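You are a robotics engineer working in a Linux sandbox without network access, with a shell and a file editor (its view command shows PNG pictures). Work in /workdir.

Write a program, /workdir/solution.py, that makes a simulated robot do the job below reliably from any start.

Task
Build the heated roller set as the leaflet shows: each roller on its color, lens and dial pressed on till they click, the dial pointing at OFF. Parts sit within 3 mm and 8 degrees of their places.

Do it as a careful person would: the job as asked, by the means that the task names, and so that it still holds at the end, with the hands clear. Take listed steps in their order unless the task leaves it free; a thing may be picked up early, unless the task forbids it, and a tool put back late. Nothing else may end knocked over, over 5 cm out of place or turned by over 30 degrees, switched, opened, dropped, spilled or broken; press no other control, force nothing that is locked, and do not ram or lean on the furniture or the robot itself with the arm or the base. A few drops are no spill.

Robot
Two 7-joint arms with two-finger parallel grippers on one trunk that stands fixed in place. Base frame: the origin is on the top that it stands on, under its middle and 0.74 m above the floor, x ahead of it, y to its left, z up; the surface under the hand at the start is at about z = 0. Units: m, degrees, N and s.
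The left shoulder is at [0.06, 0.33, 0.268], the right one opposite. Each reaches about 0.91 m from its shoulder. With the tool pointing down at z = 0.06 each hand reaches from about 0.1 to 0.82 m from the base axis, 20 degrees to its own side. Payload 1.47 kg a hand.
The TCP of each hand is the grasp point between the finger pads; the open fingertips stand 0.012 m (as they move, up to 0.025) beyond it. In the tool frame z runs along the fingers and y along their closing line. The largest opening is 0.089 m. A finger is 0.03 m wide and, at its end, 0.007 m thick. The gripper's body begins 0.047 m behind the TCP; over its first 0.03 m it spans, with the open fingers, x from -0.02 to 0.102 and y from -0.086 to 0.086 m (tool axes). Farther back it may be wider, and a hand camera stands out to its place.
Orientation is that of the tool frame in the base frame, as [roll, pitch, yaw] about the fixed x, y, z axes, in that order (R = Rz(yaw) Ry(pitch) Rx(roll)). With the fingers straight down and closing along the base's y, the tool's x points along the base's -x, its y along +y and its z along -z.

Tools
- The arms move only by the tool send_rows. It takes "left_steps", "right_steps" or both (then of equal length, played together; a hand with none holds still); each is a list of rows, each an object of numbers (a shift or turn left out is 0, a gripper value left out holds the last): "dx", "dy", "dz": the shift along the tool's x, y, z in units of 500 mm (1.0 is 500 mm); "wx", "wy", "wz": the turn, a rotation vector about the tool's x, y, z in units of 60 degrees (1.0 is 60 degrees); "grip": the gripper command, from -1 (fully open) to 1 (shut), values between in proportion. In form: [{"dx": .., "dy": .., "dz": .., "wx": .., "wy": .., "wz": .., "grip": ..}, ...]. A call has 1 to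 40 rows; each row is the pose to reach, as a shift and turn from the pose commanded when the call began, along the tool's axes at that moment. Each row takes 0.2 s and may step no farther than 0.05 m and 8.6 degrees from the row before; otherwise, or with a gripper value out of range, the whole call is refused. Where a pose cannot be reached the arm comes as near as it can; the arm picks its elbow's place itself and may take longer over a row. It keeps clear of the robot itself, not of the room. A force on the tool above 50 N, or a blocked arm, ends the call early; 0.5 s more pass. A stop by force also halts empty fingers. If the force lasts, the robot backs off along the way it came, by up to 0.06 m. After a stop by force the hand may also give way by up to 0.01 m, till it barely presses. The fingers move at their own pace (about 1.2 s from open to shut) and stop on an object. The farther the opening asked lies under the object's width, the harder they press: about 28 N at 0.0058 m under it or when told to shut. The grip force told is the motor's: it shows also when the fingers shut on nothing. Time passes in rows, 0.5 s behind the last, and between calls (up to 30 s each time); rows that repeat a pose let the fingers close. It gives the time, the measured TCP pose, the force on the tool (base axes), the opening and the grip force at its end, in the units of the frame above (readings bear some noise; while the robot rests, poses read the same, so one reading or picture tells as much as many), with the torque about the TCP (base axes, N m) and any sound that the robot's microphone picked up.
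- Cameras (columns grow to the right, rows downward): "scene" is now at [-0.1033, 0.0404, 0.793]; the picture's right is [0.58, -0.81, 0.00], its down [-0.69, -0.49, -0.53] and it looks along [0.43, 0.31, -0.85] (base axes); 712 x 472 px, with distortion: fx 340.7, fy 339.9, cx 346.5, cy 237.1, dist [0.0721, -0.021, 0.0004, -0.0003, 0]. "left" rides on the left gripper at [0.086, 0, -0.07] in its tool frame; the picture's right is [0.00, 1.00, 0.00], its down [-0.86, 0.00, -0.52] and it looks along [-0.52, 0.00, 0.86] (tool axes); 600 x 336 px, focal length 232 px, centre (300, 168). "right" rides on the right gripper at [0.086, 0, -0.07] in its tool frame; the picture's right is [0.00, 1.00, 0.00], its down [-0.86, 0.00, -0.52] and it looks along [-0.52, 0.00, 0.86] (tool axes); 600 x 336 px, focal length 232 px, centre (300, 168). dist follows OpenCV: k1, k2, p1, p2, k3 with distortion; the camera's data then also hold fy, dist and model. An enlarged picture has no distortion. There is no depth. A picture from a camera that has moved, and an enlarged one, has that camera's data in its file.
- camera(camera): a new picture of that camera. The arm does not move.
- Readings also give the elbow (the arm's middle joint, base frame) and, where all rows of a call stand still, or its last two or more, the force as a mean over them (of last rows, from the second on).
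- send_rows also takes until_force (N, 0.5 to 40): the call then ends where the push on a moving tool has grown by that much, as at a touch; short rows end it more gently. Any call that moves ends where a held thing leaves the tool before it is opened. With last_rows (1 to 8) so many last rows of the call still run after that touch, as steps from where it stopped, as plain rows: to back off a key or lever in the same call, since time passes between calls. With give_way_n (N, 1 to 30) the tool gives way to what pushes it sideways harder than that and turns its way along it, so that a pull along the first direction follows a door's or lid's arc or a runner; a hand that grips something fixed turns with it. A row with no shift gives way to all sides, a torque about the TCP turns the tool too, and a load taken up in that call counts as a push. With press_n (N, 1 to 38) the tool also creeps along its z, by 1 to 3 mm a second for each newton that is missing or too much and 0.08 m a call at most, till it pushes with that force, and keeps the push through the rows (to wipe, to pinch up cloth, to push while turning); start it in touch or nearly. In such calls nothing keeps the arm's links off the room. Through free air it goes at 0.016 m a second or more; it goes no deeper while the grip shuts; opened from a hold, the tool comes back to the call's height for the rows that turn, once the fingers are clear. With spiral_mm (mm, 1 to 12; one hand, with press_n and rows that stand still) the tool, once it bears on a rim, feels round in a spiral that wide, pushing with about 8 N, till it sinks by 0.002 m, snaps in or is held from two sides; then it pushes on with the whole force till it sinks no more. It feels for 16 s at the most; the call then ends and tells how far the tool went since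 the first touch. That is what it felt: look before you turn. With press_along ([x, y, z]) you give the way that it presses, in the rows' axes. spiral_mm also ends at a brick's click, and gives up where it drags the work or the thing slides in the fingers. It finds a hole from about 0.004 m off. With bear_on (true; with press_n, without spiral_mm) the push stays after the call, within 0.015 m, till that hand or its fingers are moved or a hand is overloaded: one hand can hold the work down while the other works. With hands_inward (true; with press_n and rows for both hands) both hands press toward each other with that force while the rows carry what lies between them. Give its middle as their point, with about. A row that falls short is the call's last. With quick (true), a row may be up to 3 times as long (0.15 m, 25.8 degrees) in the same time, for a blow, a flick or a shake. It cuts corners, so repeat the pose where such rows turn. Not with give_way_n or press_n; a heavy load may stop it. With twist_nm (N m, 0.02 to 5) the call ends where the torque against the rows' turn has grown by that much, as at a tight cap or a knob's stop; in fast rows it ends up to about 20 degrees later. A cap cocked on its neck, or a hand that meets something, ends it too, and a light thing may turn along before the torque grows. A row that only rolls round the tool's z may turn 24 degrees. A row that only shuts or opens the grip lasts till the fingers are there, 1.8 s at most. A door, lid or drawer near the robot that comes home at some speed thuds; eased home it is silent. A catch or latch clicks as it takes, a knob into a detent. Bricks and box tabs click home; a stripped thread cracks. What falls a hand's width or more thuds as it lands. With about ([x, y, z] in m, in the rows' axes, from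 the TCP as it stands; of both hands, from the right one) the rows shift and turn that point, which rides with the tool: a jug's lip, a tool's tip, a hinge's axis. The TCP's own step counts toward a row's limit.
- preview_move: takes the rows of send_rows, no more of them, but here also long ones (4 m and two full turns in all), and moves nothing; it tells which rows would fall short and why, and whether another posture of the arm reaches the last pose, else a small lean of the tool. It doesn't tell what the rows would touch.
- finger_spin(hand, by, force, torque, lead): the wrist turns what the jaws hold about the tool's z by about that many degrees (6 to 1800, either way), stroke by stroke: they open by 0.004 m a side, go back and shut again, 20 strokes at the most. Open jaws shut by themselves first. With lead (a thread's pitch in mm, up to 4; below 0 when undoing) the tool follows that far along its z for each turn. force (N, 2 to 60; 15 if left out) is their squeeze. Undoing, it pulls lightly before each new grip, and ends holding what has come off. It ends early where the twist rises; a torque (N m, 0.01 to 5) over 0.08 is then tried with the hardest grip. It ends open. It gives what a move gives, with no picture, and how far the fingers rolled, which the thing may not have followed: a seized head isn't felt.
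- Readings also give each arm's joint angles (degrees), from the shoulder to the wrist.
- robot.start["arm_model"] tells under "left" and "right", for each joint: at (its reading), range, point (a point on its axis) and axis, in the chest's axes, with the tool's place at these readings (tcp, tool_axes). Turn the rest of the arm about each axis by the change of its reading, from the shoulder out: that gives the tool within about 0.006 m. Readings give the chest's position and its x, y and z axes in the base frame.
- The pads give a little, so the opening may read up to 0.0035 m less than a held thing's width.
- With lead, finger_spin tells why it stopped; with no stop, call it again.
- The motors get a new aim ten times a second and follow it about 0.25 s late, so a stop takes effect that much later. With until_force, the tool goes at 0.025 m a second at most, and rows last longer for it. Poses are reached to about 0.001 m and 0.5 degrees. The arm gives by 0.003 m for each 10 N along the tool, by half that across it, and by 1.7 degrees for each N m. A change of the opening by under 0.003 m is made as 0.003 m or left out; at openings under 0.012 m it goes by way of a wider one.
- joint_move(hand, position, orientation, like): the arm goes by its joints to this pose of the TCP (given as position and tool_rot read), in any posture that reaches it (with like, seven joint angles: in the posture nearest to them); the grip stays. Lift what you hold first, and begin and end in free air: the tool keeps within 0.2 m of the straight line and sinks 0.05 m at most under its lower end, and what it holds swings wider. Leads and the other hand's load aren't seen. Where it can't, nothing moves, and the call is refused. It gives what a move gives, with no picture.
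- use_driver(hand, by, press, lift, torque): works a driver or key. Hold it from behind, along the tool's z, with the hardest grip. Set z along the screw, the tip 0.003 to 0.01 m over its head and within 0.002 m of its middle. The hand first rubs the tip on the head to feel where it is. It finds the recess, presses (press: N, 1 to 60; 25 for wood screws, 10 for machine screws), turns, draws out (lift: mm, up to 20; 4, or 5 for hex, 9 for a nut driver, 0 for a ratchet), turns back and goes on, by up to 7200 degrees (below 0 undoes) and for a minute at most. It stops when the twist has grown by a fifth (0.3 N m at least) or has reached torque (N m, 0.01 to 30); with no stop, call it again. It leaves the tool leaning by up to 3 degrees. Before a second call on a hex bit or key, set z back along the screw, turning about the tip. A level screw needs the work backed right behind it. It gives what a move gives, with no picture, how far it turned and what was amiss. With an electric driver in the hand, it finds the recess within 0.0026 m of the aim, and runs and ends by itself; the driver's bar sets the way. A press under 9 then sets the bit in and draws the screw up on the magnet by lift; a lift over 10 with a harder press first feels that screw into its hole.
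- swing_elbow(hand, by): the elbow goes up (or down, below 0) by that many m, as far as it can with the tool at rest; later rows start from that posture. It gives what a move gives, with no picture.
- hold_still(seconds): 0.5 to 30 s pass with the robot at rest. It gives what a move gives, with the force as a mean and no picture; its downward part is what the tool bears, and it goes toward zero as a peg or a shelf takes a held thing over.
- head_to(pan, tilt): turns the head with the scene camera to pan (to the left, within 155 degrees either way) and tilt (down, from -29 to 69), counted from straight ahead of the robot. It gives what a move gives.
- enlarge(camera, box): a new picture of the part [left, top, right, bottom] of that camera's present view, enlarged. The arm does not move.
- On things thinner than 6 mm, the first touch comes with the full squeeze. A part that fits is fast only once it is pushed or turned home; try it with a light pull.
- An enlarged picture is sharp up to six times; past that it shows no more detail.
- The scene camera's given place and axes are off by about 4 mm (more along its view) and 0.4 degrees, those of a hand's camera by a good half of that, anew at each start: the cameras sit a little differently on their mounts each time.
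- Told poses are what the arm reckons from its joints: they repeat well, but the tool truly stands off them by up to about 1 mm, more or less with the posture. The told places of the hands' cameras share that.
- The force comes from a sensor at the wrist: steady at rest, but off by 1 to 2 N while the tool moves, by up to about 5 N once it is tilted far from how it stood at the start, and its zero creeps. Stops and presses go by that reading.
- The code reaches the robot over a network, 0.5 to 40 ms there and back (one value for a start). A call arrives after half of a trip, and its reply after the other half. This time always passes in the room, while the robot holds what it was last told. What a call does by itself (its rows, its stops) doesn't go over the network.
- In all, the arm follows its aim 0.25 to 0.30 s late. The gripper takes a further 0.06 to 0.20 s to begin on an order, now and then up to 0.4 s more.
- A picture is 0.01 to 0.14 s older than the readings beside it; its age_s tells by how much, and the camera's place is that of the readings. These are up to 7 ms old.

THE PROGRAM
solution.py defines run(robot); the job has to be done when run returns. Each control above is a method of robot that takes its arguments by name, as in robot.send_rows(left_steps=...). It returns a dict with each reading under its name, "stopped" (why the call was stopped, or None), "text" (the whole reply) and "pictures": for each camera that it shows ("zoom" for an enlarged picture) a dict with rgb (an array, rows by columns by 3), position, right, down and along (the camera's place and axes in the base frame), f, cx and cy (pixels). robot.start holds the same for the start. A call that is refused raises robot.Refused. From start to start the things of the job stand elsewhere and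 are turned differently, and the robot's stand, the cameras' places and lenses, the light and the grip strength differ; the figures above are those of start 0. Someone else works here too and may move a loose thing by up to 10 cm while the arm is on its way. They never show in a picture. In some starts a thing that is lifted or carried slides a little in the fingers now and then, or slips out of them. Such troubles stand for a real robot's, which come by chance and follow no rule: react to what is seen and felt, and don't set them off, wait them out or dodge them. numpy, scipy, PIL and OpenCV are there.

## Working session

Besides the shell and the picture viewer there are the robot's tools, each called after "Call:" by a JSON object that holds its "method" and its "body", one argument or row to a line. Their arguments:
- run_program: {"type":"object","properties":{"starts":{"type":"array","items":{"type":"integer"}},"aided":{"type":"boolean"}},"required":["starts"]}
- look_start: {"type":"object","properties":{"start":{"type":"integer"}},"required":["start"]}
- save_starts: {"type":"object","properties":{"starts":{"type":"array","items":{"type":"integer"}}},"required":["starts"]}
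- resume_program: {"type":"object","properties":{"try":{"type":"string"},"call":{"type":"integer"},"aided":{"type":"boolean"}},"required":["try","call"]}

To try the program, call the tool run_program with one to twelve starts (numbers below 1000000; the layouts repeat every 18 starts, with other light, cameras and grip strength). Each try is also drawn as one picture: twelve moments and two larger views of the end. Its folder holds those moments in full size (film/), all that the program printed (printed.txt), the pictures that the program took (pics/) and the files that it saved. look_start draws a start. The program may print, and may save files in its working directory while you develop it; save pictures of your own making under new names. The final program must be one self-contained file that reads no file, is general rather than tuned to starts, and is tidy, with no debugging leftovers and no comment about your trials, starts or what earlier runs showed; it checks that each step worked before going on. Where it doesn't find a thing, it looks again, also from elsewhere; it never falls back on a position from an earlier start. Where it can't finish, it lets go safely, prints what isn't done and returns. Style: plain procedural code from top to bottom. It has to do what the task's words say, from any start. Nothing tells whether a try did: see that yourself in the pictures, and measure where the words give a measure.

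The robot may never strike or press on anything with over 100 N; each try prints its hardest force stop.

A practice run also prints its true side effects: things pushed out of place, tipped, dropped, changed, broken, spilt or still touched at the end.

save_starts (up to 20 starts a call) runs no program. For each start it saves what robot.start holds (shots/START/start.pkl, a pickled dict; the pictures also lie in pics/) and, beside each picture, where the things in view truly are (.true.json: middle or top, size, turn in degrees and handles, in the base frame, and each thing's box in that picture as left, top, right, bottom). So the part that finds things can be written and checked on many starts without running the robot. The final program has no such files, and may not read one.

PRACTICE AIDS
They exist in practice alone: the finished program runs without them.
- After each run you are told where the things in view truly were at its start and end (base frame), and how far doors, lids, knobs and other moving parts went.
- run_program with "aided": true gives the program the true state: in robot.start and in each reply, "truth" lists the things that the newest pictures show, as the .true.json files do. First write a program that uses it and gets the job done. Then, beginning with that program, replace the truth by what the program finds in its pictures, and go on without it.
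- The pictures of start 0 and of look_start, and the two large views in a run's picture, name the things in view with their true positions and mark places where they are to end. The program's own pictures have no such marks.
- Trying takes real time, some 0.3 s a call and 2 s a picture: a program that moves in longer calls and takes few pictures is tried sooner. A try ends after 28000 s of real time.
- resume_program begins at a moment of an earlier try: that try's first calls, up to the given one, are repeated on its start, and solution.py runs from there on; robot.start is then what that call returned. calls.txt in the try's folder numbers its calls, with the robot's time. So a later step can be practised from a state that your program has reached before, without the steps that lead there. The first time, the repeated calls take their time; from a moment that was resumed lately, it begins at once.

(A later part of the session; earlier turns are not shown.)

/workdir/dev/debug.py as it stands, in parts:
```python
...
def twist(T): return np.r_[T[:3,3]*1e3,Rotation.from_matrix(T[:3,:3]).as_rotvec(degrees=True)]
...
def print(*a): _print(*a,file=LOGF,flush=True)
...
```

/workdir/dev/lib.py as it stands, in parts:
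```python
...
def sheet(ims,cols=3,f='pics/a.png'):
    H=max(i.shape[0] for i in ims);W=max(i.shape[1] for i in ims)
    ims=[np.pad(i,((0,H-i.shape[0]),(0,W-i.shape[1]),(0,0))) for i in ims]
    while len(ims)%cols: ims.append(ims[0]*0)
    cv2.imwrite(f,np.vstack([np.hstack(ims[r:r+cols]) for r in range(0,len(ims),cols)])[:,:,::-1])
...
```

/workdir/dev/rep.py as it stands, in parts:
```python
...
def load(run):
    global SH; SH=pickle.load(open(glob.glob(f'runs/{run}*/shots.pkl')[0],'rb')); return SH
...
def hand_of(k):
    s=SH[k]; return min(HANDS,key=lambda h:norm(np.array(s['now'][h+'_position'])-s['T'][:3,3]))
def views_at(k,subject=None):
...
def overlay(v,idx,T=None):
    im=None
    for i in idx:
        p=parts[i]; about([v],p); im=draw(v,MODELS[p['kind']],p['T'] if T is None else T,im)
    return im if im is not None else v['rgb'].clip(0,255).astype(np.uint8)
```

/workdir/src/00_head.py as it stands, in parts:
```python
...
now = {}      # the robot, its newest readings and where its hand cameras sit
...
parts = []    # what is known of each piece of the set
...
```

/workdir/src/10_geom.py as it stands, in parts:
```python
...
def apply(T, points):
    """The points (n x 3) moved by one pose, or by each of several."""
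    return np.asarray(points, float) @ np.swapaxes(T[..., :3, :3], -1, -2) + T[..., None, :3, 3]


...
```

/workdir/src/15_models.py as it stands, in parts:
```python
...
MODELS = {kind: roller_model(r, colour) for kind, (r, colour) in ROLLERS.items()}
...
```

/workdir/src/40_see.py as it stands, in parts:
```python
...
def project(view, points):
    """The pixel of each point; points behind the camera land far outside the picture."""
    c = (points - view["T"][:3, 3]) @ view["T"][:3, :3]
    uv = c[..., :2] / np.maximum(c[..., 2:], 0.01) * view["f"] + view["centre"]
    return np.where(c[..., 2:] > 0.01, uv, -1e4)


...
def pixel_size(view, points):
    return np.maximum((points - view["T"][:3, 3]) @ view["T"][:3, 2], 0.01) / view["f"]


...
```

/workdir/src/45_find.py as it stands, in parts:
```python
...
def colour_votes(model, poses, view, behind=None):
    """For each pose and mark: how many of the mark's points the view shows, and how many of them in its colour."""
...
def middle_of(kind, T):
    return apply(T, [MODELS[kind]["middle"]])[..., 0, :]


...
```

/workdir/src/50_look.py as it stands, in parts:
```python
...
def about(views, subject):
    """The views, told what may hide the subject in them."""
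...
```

```bash
cd /workdir && export OMP_NUM_THREADS=1 OPENBLAS_NUM_THREADS=1 && sed -n 1,60p runs/029_start0/log.txt | cut -c1-200 | tail -32; cat > /tmp/a.py <<'EOF'
exec(open('dev/rep.py').read())
load('029_start0')
ks=[k for k,s in enumerate(SH) if 95<s['now'].get('t',0)<115]; print([(k,round(SH[k]['now']['t'])) for k in ks])
ims=[]
for k in ks[:4]:
    v=views_at(k)[0]; d=parts[12]
    if d['T'] is None: continue
    print(k,colour_votes(MODELS['dial'],d['T'][None],about([v],d)[0],v['solids'])[...,0], project(v,d['T'][:3,3]))
    ims.append(overlay(v,[12]))
sheet(ims,2)
EOF
python /tmp/a.py
```

```text
    [127] moved dial [246.64  90.51   0.  ]
    [131] closed 0.0347 0.035 [0.0, 0.0, 0.5]
    [139] held large roller [ 0.46  0.19 -0.03  0.04 -0.34  0.  ] 0.7174
    [139] heater [ 0.56 -0.23  0.04  0.03  0.01 -0.15] 0.886
    [141] held large roller [ 0.48 -0.02  0.26 -0.04 -0.02  0.01] 0.7952
    [141] heater [0.12 0.08 0.17 0.02 0.05 0.06] 0.8779
    [150] STOP stopped in row 8 (left hand): touch
    [151] lowered -0.0006 [0.4, 0.1, 0.1] [-0.03, 0.08, 0.0]
    [155] heater [-0.06  0.09 -0.08  0.01 -0.03 -0.03] 0.8304
    [155] check large roller [-0.46  0.46 -0.02  0.   -0.   -0.19] 0.6129 0.936
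    [155] plan large roller left seat 113 [ -4.   9.  53. 123.  -9.  51.  69.] [  0.     0.    61.34 180.     0.     0.  ]
    [160] sight large roller [ 0.72  0.39  0.07  0.01 -0.    0.03] 0.6739 0.936
    [160] moved dial [247.31  92.57  -0.13]
things round the large roller are not as they were
    [164] plan large roller left seat 141 [ -4.   9.  53. 123. -10.  51. 129.] [  0.     0.    61.34 180.     0.     0.  ]
    [168] sight large roller [ 0.28 -0.43  0.03  0.01 -0.01  0.11] 0.663 0.936
    [170] sight large roller [-0.31 -0.12  0.08  0.02 -0.01 -0.23] 0.6975 0.4808
    [170] moved dial [248.01  90.52   0.  ]
things round the large roller are not as they were
    [175] plan large roller left seat 136 [ -4.   9.  53. 123. -10.  51. 129.] [  0.     0.    61.34 180.     0.     0.  ]
    [179] sight large roller [ 0.02  0.16  0.04  0.01  0.01 -0.04] 0.6196 0.936
    [181] sight large roller [ 0.32  0.36 -0.02  0.02 -0.01 -0.04] 0.6864 0.4808
    [181] moved dial [245.25  91.96   0.  ]
things round the large roller are not as they were
    [186] plan large roller left seat 137 [ -5.   9.  53. 123. -10.  52.  99.] [  0.     0.    61.34 180.     0.     0.  ]
    [189] sight large roller [-0.2  -0.26  0.04  0.   -0.01 -0.  ] 0.6522 0.936
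    [189] moved dial [246.97  90.57  -0.  ]
things round the large roller are not as they were
    [192] plan large roller left seat 137 [ -5.   9.  53. 123. -10.  51. 129.] [  0.     0.    61.34 180.     0.     0.  ]
    [196] sight large roller [-0.19  0.15  0.03  0.    0.    0.05] 0.6957 0.936
    [196] moved dial [245.82  92.69  -0.  ]
    [198] sight large roller [ 0.22  0.09 -0.01  0.02 -0.   -0.1 ] 0.6949 0.4808
[(16, 99), (17, 101), (18, 106), (19, 111), (20, 113)]
16 [[4. 5. 3. 7.]
 [0. 5. 3. 6.]] [164.054 194.873]
17 [[3. 3. 3. 4.]
 [0. 2. 3. 3.]] [131.486 232.54 ]
18 [[3. 5. 3. 8.]
 [2. 5. 3. 8.]] [207.448  87.431]
19 [[4. 5. 3. 8.]
 [0. 5. 3. 8.]] [127.013 104.836]
```

View /workdir/pics/a.png

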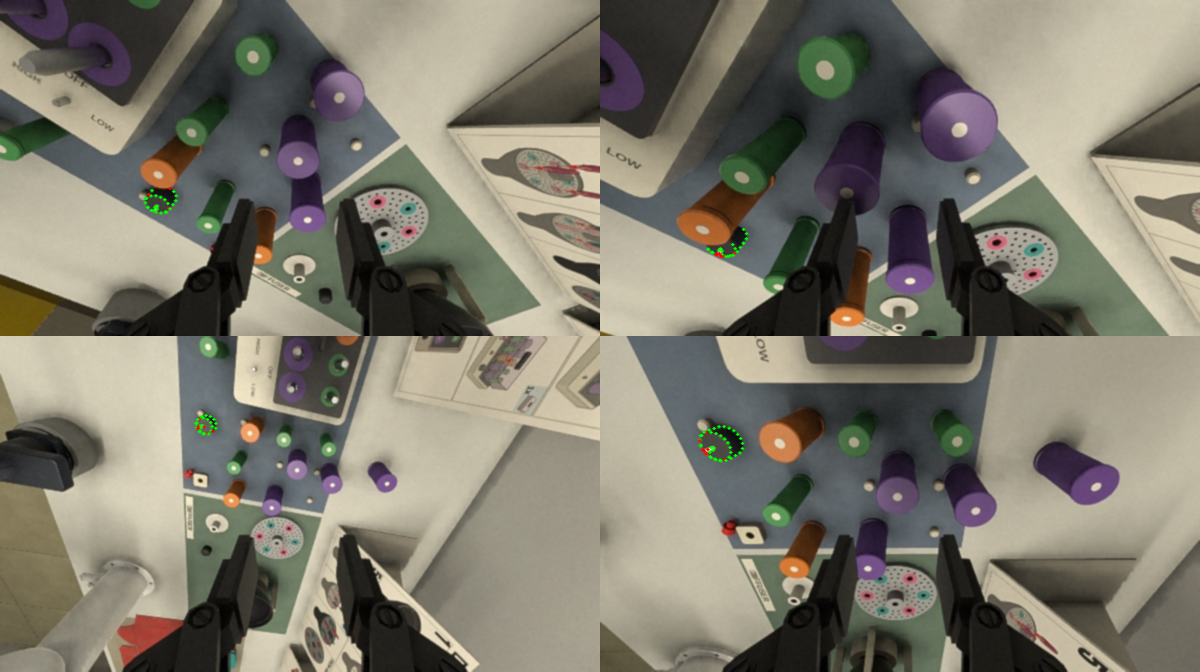

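```bash
cd /workdir && export OMP_NUM_THREADS=1 OPENBLAS_NUM_THREADS=1 && cat runs/029_start12/log.txt | cut -c1-220 | tail -32; python dev/mkres.py 029_start12 | tail -c 400; grep -n -B3 -A32 "has turned" runs/029_start1/log.txt | cut -c1-200
```

```text
    [164] held large roller [-1.15 -0.07 -0.78  0.07 -0.33 -0.  ] 0.6056
    [164] heater [-0.05  0.21  0.   -0.    0.02  0.08] 0.8044
    [166] held large roller [ 0.88 -0.04  0.76  0.11  0.25  0.  ] 0.6549
    [166] heater [ 0.07 -0.19  0.06  0.01  0.03 -0.01] 0.8302
    [174] STOP stopped in row 8 (left hand): touch
    [176] lowered -0.0004 [-0.1, -0.2, 0.4] [0.02, 0.0, 0.02]
    [180] heater [-0.08  0.23 -0.07  0.02  0.01  0.06] 0.7773
    [180] check large roller [ 0.54  0.03 -0.02 -0.01  0.01  0.06] 0.6129 0.9346
    [180] plan large roller left seat 81 [  32.   12.    1.  116.   -0.   53. -117.] [  0.     0.    61.34 180.     0.     0.  ]
    [184] sight large roller [ 0.08 -0.57 -0.02  0.   -0.    0.01] 0.6344 0.9372
    [187] sight large roller [ 0.14  0.11 -0.06 -0.01  0.01  0.1 ] 0.6917 0.4794
    [191] closed 0.0349 0.035 [0.2, -0.3, 0.3]
    [197] held large roller [ 1.06 -0.26 -4.96 -0.18 -1.61 -0.  ] 0.3623
    [197] held large roller [-0.78 -0.13 -8.53 -0.09 -2.53 -0.  ] 0.553
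    [197] heater [ 0.32 -0.39  0.13 -0.01 -0.01 -0.05] 0.697
    [199] held large roller [ 0.94 -0.52  2.   -0.53  2.45  0.03] 0.657
    [199] heater [-0.66  0.6  -0.13 -0.06  0.04 -0.05] 0.8464
    [208] STOP stopped in row 8 (left hand): touch
    [209] lowered 0.0004 [-0.1, 0.2, 0.4] [-0.03, 0.01, 0.01]
    [213] heater [ 0.29 -0.43  0.11 -0.   -0.03  0.06] 0.66
    [213] check large roller [-0.43  0.75  0.01 -0.    0.01  0.13] 0.5217 0.9346
neither hand can get at the large roller
neither hand can get at the large roller
neither hand can get at the large roller
neither hand can get at the large roller
neither hand can get at the large roller
neither hand can get at the large roller
neither hand can get at the large roller
neither hand can get at the large roller
Stopped: the large roller could not be seated
Not done: large roller, medium roller, medium roller, small roller, small roller, small roller, small roller, dial, lens, pin tub, cover
    [213] cpu 38.7784 pictures 39
; 16:c60 t93.2 c ; 17:c62 t95.0 c ; 18:c72 t109.2 c ; 19:c76 t113.9 c ; 20:c79 t116.4 c ; 21:c83 t120.8 c ; 22:c85 t122.5 c ; 23:c93 t132.9 c large; 24:c96 t134.9 c large; 26:c107 t149.3 c ; 27:c111 t152.9 c ; 28:c113 t154.6 c ; 29:c121 t164.2 c large; 30:c124 t166.2 c large; 32:c135 t179.9 c ; 33:c139 t184.3 c ; 34:c141 t186.8 c ; 35:c149 t197.0 c large; 36:c152 t198.9 c large; 38:c163 t213.0 c 
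160-    [495] held lens [ 0.81 -1.33 -0.8  -9.27 -5.39 -0.05] 0.4651
161-    [495] held lens [ 0.91 -1.51 -1.08 -9.27 -5.38 -0.06] 0.4884
162-    [495] heater [ 0.24  0.42 -0.58  0.08  0.02  0.05] 0.5965
163:the lens has turned in the fingers
164-    [499] held lens [ 0.4  -0.19 -0.53 -2.85 -1.66 -0.02] 0.3636
165-    [499] held lens [-4.69  8.02 -3.3  11.62  6.77  0.08] 0.3158
166-    [499] held lens [-6.99 12.48  4.53 49.18 28.62  0.32] 0.2947
167-    [499] heater [-0.06  0.03 -0.25  0.04 -0.01 -0.04] 0.5659
168-    [502] held lens [ 0.19 -0.22 -0.09 -1.05 -0.59 -0.01] 0.5
169-    [502] held lens [ 0.23 -0.29 -0.14 -1.43 -0.81 -0.01] 0.5116
170-    [502] held lens [  7.52 -13.1   15.54  11.23   6.54   0.08] 0.2381
171-    [502] heater [-0.21 -0.1   0.18  0.06 -0.05  0.03] 0.7706
172-    [508] STOP stopped in row 4 (right hand): touch
173-    [509] lowered 0.0016 [-0.6, 2.3, 0.2] [0.07, -0.11, -0.01]
174-    [511] press 16 {} 0.0014 0 [-2.7, -7.6, 16.3]
175-    [514] press 24 {} 0.0013 0 [-3.5, -10.9, 23.9]
176-    [516] press 34 {} 0.0013 0 [-3.2, -12.0, 34.0]
177-the lens did not click home
178-    [521] held lens [ 0.24 -0.5   0.2  -0.69 -0.35  0.  ] 0.5536
179-    [529] set down lens [364.55  68.88   4.33  -0.02   0.07  14.87]
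180-    [536] held lens [ 0.04 -0.09 -0.08 -0.58 -0.3  -0.  ] 0.5273
181-    [536] held lens [ 0.04 -0.09 -0.08 -0.58 -0.3  -0.  ] 0.5273
182-    [536] held lens [ 0.04 -0.09 -0.08 -0.58 -0.3  -0.  ] 0.5273
183-    [541] STOP stopped in row 16 (right hand): touch
184-    [552] joint_move off [ 58.83  18.83  -1.87  73.66   1.24  86.54 -33.  ] [ 54.8  18.6   3.4  74.   -0.4  86.3 -31.9]
185-    [553] plan lens right seat 66 [ 46.  13.   6. 119.  -2.  48. -51.] [  0.     0.    32.76 180.     0.     0.  ]
186-    [558] sight lens [-0.1   1.53 -0.14 -0.01  0.01  0.07] 0.6533 0.8208
187-    [559] sight lens [-0.36  0.66 -0.13 -0.02  0.01 -0.18] 0.6625 0.9041
188-    [564] closed 0.0141 0.014 [0.0, 0.1, 0.1]
189-    [572] held lens [-0.07 -0.04 -0.64 -0.01  2.7  -0.  ] 0.4444
190-    [572] held lens [-0.8  -0.09 -1.18 -0.03  8.17 -0.  ] 0.4222
191-    [572] held lens [-0.51 -0.08 -0.73 -0.04  9.2  -0.01] 0.4468
192-    [572] heater [ 0.57 -1.78 -0.14  0.03 -0.01  0.92] 0.5707
193-    [575] held lens [-0.28  0.04  0.03  0.01  0.79 -0.  ] 0.3191
194-    [575] held lens [-1.41 -0.25 -0.49 -0.03  5.84 -0.01] 0.3636
195-    [575] held lens [-1.17  0.   -0.23 -0.01  4.49 -0.01] 0.3478
```

View /workdir/runs/029_start12/film.png

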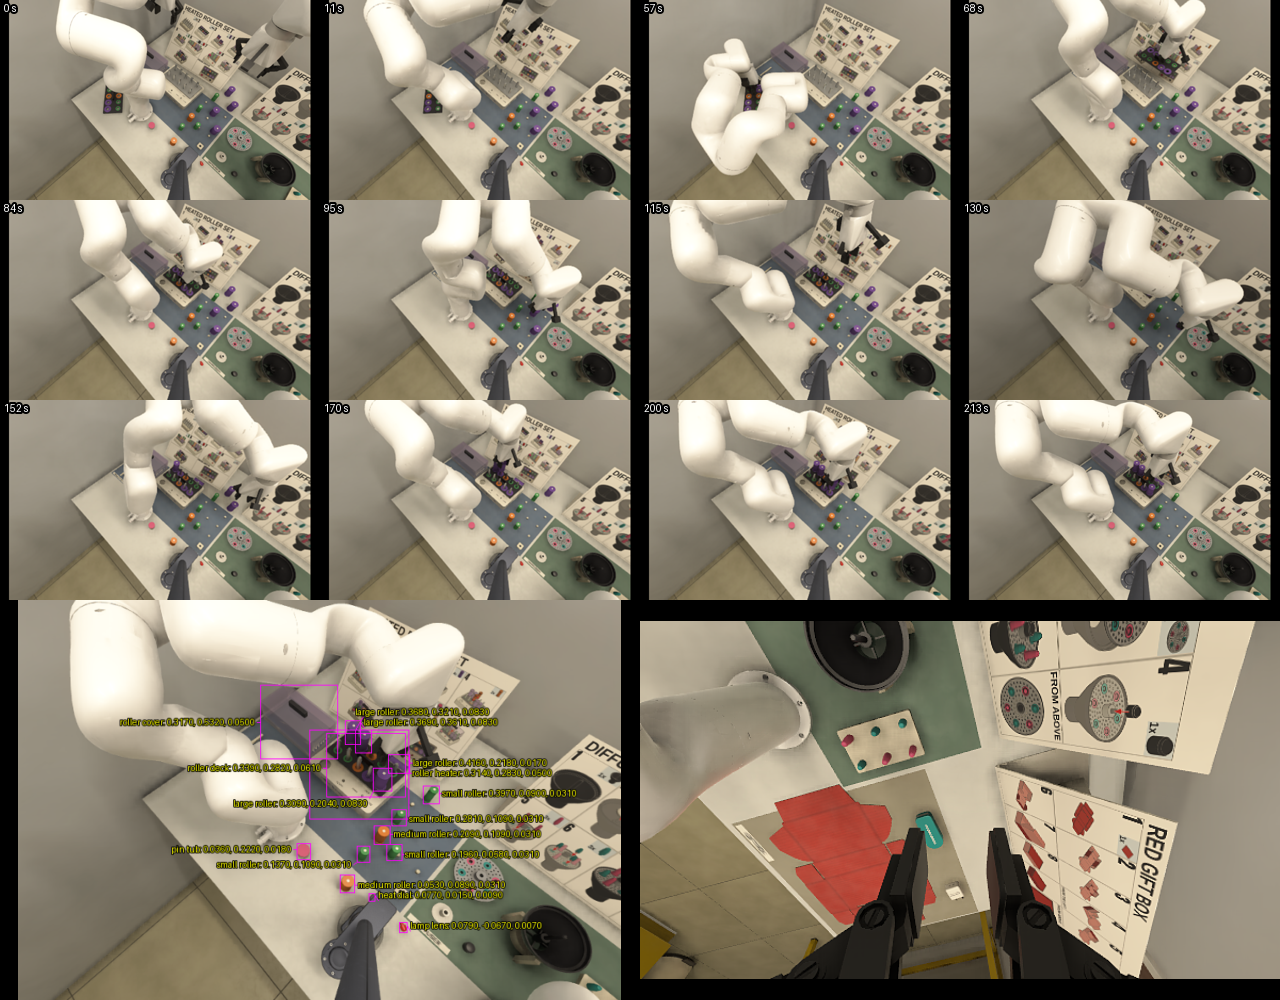

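```bash
cd /workdir && export OMP_NUM_THREADS=1 OPENBLAS_NUM_THREADS=1 && cat runs/029_start12/log.txt | cut -c1-220 | head -36 | tail -28; sed -n 140,163p runs/029_start1/log.txt | cut -c1-200;  sed -n 196,204p runs/029_start1/log.txt | cut -c1-200; cat > /tmp/a.py <<'EOF'
exec(open('dev/rep.py').read())
load('029_start12')
ims=[]
for k in (18,19,20):
    v=views_at(k)[0]; ims.append(overlay(v,[i for i,p in enumerate(parts) if p['kind']=='large' and p['T'] is not None]))
    print(k,[twist(p['T']).round() for p in parts if p['kind']=='large' and p['T'] is not None])
load('029_start1')
for k,s in enumerate(SH):
    if 490<s['now'].get('t',0)<503 and s['shot']['f']>240: ims.append(overlay(views_at(k-1)[1],[13]))
sheet(ims,2)
EOF
python /tmp/a.py
```

```text
    [83] STOP stopped in row 8 (left hand): touch
    [84] lowered -0.0003 [0.4, -0.2, -1.4] [0.01, 0.12, 0.01]
    [88] heater [ 0.09 -0.13  0.07  0.01  0.01 -0.06] 0.7215
    [88] check deck [-0.09  0.48 -0.44 -0.14  0.08  0.23] 0.913 0.9291
    [88] plan large roller left seat 127 [-21. -23.  67. 139.  27.  54. -93.] [  0.     0.    61.34 180.     0.     0.  ]
    [93] sight large roller [ 0.33 -0.41  0.01 -0.    0.    0.15] 0.6022 0.9372
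    [95] sight large roller [-0.39 -0.38 -0.05 -0.01  0.01 -0.23] 0.6116 0.9382
    [100] closed 0.0344 0.035 [-0.1, 0.0, 0.2]
    [105] STOP stopped (left hand): the held thing left the tool
    [105] SOUND 'thud' ['heard: thud']
    [105] joint_move off [ -8.52 -30.31   2.5  149.14   1.35  61.09 -69.  ] [-13.3 -22.9  36.5 143.1  16.5  56.4 -84.5]
    [105] STOP stopped (left hand): the held thing left the tool
    [105] SOUND 'thud' ['heard: thud']
the large roller is no longer between the fingers
    [109] plan large roller left seat 77 [ 27. -37.   1. 153.   0.  63. -93.] [  0.     0.    61.34 180.     0.     0.  ]
    [114] sight large roller [-5.07 -0.6   0.02  0.   -0.01  0.16] 0.1596 0.2521
things round the large roller are not as they were
    [116] plan large roller left seat 144 [ -8. -22.  67. 139.  26.  53. -63.] [  0.     0.    61.34 180.     0.     0.  ]
    [121] sight large roller [ 0.16 -0.8   0.   -0.   -0.   -0.01] 0.5914 0.9346
    [122] sight large roller [ 0.11  0.14 -0.07 -0.01  0.   -0.16] 0.5868 0.4808
    [127] closed 0.034 0.035 [0.0, -0.1, 0.2]
    [133] held large roller [-1.33  0.25 -1.24  0.05 -0.1   0.  ] 0.6522
    [133] heater [ 0.13  0.02 -0.09  0.03 -0.02  0.02] 0.834
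    [135] held large roller [ 0.42  0.08  0.34  0.02  0.16 -0.01] 0.7351
    [135] heater [ 0.15 -0.07 -0.21 -0.   -0.1  -0.  ] 0.8606
    [144] STOP stopped in row 8 (left hand): touch
    [146] lowered 0.0001 [0.1, -0.4, 0.3] [0.05, 0.03, 0.01]
    [149] heater [-0.11  0.04 -0.03  0.02  0.01 -0.05] 0.8362
    [436] heater [ 0.68 -0.1   0.14  0.08 -0.05 -0.06] 0.5462
    [440] STOP stopped in row 8 (left hand): touch
    [442] lowered 0.0082 [0.2, 0.2, 0.3] [-0.05, 0.04, 0.0]
    [444] press 9 {'give_way_n': 2} 0.0015 0 [0.0, 1.6, 7.5]
    [446] SOUND 'snap' ['heard: snap']
    [446] press 16 {} 0.0002 1 [-4.0, 2.4, 17.2]
    [450] heater [ 0.05 -0.07  0.38  0.01 -0.08  0.03] 0.5968
    [450] check dial [-0.35  0.23 -0.26 -0.   -0.02 -1.27] 0.7597 0.9551
    [454] plan lens left hand over 122 [ 11. -41.  65. 153.  45.  57. -45.] [-17.97   0.    -9.7  127.28  -0.   127.28]
    [459] sight lens [ 0.28 -0.3  -0.14 -0.24 -0.    0.  ] 0.7818 0.9661
    [460] sight lens [-0.08 -0.25  0.23 -0.38 -0.01 -0.  ] 0.7248 0.9264
    [464] STOP stopped in row 7 (left hand): touch
    [465] closed 0.008 0.008 [0.1, 0.1, 0.0]
    [468] held lens [ 0.1  -0.11  0.47  0.04 -1.72 -0.01] 0.717
    [468] meeting 134.1282 [ 59. -19.  -2. 136.   3.  45.  -9.] [  8.  -8. -16. 134.  52. 101. -75.]
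    [472] held lens [-0.02 -0.08 -0.06  0.12  0.   -0.01] 0.7642
    [477] offered [ 0.18 -0.25 -0.64  0.03  1.52 -0.02] 0.6774
    [479] offered [-0.38  0.25 -0.38 -0.03  0.13 -0.03] 0.75
    [483] closed 0.0141 0.014 [0.3, 0.5, 0.0]
    [495] held lens [ 0.58 -0.87 -0.66 -5.31 -3.05 -0.03] 0.5
    [495] held lens [ 0.81 -1.33 -0.8  -9.27 -5.39 -0.05] 0.4651
    [495] held lens [ 0.91 -1.51 -1.08 -9.27 -5.38 -0.06] 0.4884
    [495] heater [ 0.24  0.42 -0.58  0.08  0.02  0.05] 0.5965
the lens has turned in the fingers
    [575] heater [ 0.04 -0.32  0.2   0.05 -0.1  -0.05] 0.6559
    [580] STOP stopped in row 9 (right hand): touch
    [581] lowered 0.0034 [-2.3, 1.4, 0.9] [0.04, -0.02, -0.01]
    [583] SOUND 'snap' ['heard: snap']
    [583] press 16 {} 0.0017 1 [-3.6, -6.3, 15.5]
    [588] heater [-0.38  0.63  0.04  0.02 -0.01 -0.07] 0.6977
    [588] check lens [-0.04  0.1  -0.02  0.    0.01 -0.08] 0.6308 0.8321
    [588] plan pin tub left seat 414 [ 17. -31.  60. 152.  27.  95.  -9.] [  6.54   0.    46.92 166.3   -0.   -68.88]
    [598] sight pin tub [-0.03 -0.35 -0.16 -0.02 -0.   -0.42] 0.7931 0.9335
18 [array([244., -18.,  -0.,  -0.,   0.,  -0.]), array([415.,  -6.,  -0.,   0.,   0.,  -0.]), array([484.,  55.,  -0.,  -0.,  -0.,  -0.])]
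19 [array([311., 200.,  52.,   0.,   0.,   0.]), array([244., -18.,  -0.,  -0.,   0.,  -0.]), array([415.,  -6.,  -0.,   0.,   0.,  -0.]), array([484.,  55.,  -0.,  -0.,  -0.,  -0.])]
20 [array([244., -18.,  -0.,  -0.,   0.,  -0.]), array([415.,  -6.,  -0.,   0.,   0.,  -0.]), array([484.,  55.,  -0.,  -0.,  -0.,  -0.])]
```

View /workdir/pics/a.png

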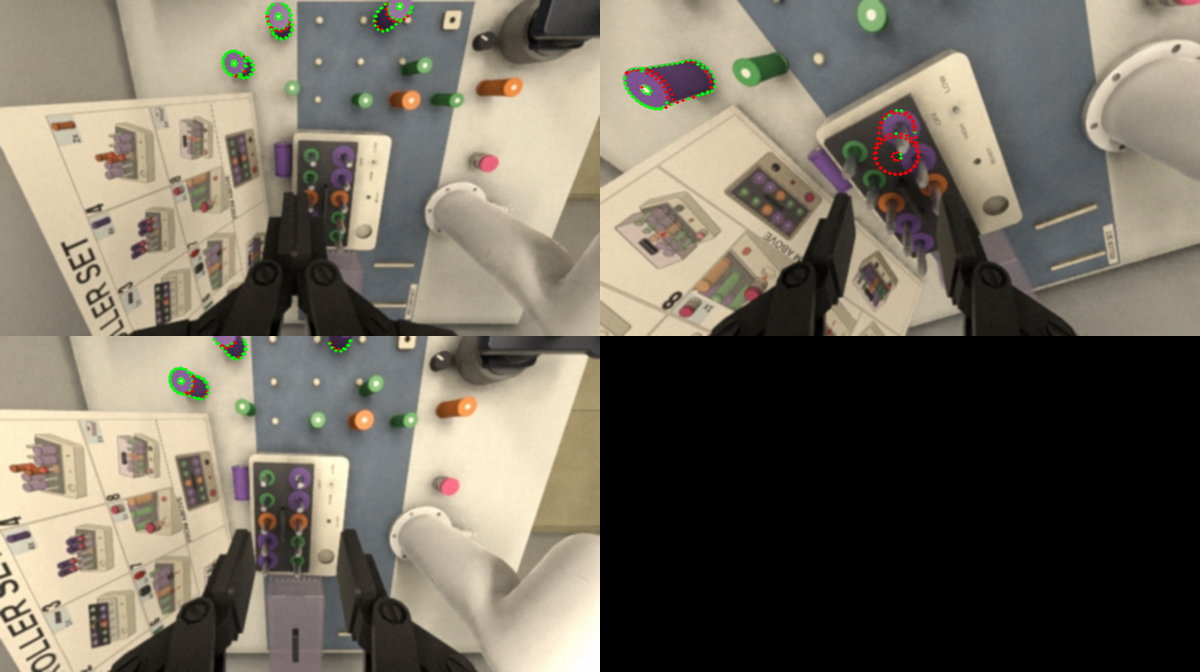

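```bash
cd /workdir && export OMP_NUM_THREADS=1 OPENBLAS_NUM_THREADS=1 && cat > /tmp/a.py <<'EOF'
exec(open('dev/rep.py').read())
ims=[]
for run in ('029_start1','029_start2'):
  load(run+'/'[:0]) if 0 else None
  SH=pickle.load(open(f'runs/{run}/shots.pkl','rb'))
  for k,s in enumerate(SH):
    if s['parts'][13]['hand'] and s['shot']['f']>240:
        v=views_at(k-1)[1]; p=parts[13]; c=project(v,middle_of('lens',p['T'])).astype(int); 
        im=overlay(v,[13]); raw=s['shot']['rgb']; r=int(0.018/pixel_size(v,p['T'][:3,3]))
        crop=lambda a: cv2.resize(np.pad(a,((200,200),(200,200),(0,0)))[c[1]+200-r:c[1]+200+r,c[0]+200-r:c[0]+200+r],(200,200),interpolation=cv2.INTER_CUBIC)
        ims.append(np.vstack([crop(raw),crop(im)])); print(run,k,round(s['now']['t']),p['hand'],round(v['f']),twist(p['in_hand']).round(1))
sheet(ims,7)
EOF
python /tmp/a.py
```

```text
029_start1 95 468 left 722 [   9.4    0.    18.3 -127.2   -0.1 -127.2]
029_start1 97 472 left 716 [   9.9    0.1   18.4 -129.1   -0.2 -125.3]
029_start1 99 477 left 1340 [   9.8    0.2   18.4 -129.1   -0.3 -125.2]
029_start1 101 479 left 988 [   9.2    0.4   18.6 -127.4   -0.4 -126.9]
029_start1 103 495 right 512 [   0.1   -0.    32.4  -89.7 -156.    -0.4]
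029_start1 105 499 right 514 [ -0.9   0.1  33.   87.1 151.5   5.1]
029_start1 107 502 right 516 [ -1.4   0.3  33.5  85.6 149.    7.5]
029_start1 109 521 right 796 [ -1.7   0.4  33.5  85.  148.    8.4]
029_start1 112 536 right 801 [ -2.2   0.3  33.2  84.7 147.4   9. ]
029_start1 121 572 right 512 [   0.    -0.    32.7 -180.    -0.3   -0.2]
029_start1 123 575 right 516 [  -0.1    0.    33.3 -179.9   -0.3   -4.4]
029_start2 95 465 left 848 [ -9.6   0.   18.5   0.  -90.3   0. ]
029_start2 97 469 left 848 [-10.1  -0.1  18.3   0.  -87.3   0. ]
029_start2 99 473 left 1323 [-10.1   0.1  18.2  -0.  -87.9   0. ]
029_start2 101 475 left 964 [-11.3   0.6  18.2  -0.  -88.9  -0. ]
029_start2 103 491 right 505 [  0.   -0.   32.5 127.  127.5   0.2]
029_start2 105 493 right 507 [ -0.4  -0.2  32.4 126.5 127.    1.3]
```

View /workdir/pics/a.png

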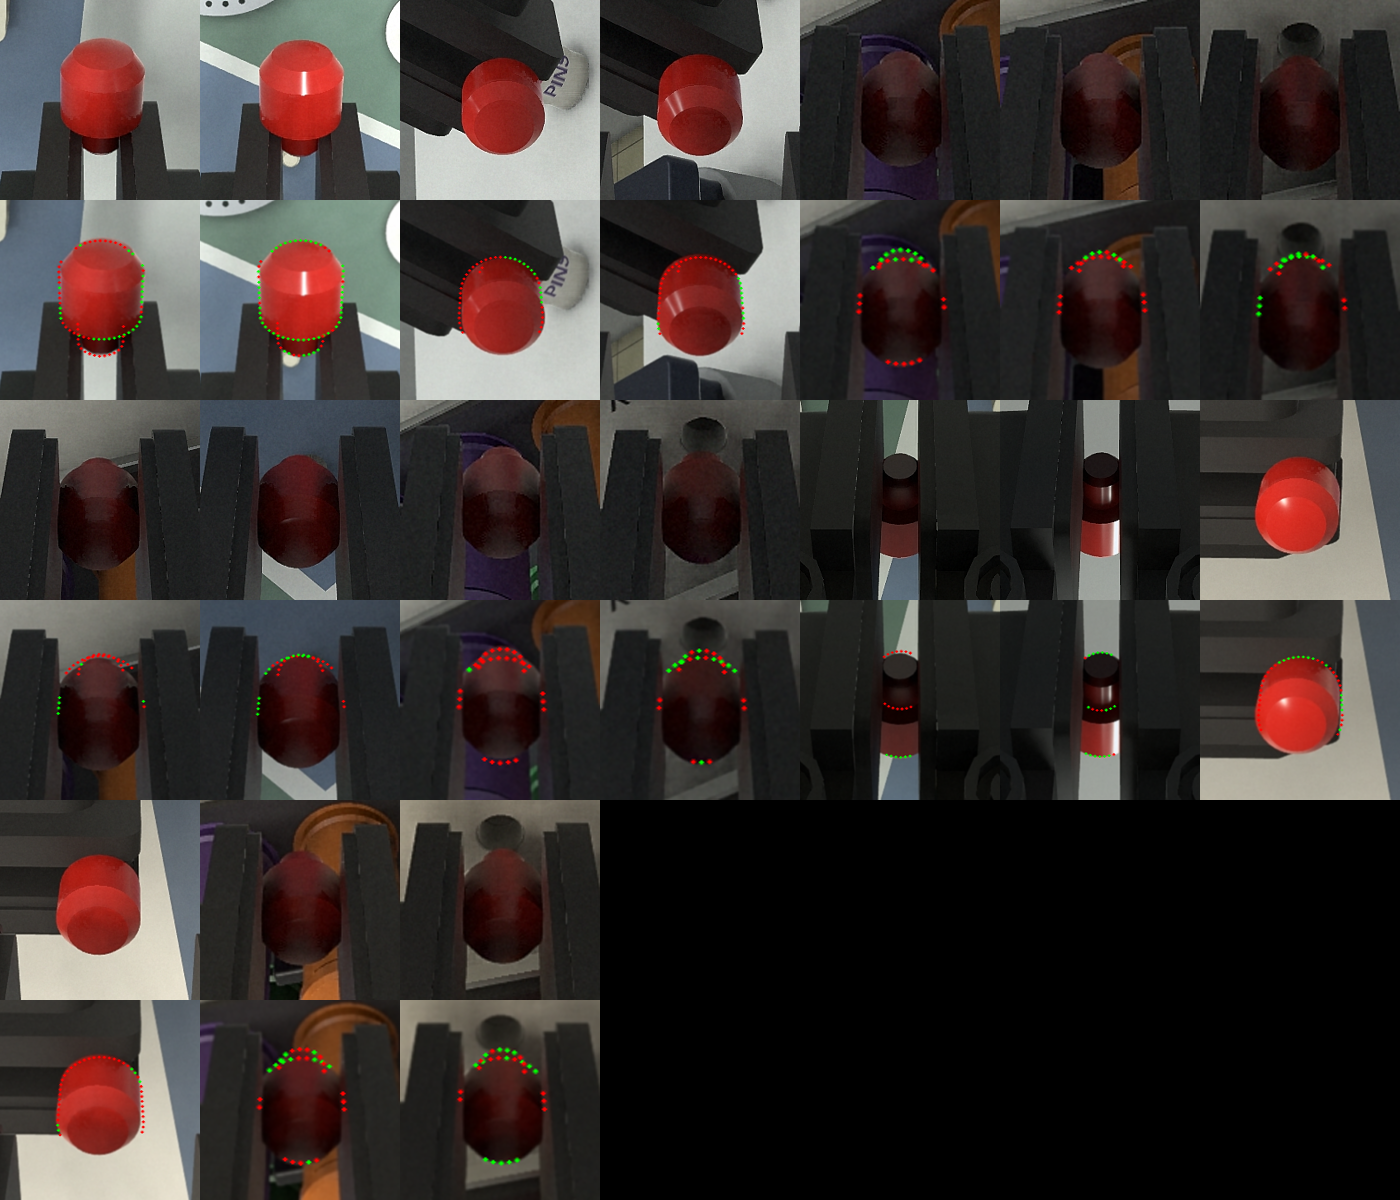

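```bash
cd /workdir && export OMP_NUM_THREADS=1 OPENBLAS_NUM_THREADS=1 && cat > /tmp/a.py <<'EOF'
exec(open('dev/rep.py').read())
load('029_start0')
for k in (16,17,19):
    v=views_at(k)[0]; d=parts[12]; hand=hand_of(k)
    rgb=v['rgb']; white=now[hand+' tint']*np.percentile((rgb/now[hand+' tint']).min(2),90)
    hsv=cv2.cvtColor((rgb/white).astype(np.float32),cv2.COLOR_RGB2HSV)
    P=apply(d['T'],MODELS['dial']['marks'][0][1]); uv=(project(v,P)+.5).astype(int); print(white,hsv[uv[:,1],uv[:,0]].T.round(2))
EOF
python /tmp/a.py
```

```text
[200.489 191.92  168.643] [[255.88 247.09 247.27 297.63 243.71 231.61 220.9  217.52 222.11 216.8  238.02 213.23]
 [  0.07   0.06   0.06   0.03   0.08   0.11   0.15   0.25   0.24   0.25   0.22   0.2 ]
 [  0.24   0.34   0.33   0.35   0.35   0.27   0.2    0.14   0.12   0.1    0.11   0.18]]
[205.558 196.772 172.906] [[ 24.74  24.77  16.79 247.96 244.62 240.49 225.52 221.39  19.73  24.47  24.4   24.13]
 [  0.7    0.7    0.32   0.06   0.07   0.09   0.17   0.23   0.45   0.69   0.69   0.71]
 [  0.87   0.88   0.4    0.32   0.32   0.17   0.15   0.12   0.21   0.83   0.85   0.84]]
[192.254 184.036 161.715] [[259.8  230.17 248.18 223.86 251.07 247.83 241.13 214.39 221.69 238.   221.93 215.5 ]
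 [  0.06   0.07   0.08   0.04   0.05   0.07   0.1    0.19   0.18   0.19   0.27   0.16]
 [  0.25   0.41   0.41   1.15   0.42   0.42   0.22   0.17   0.14   0.11   0.13   0.18]]
```

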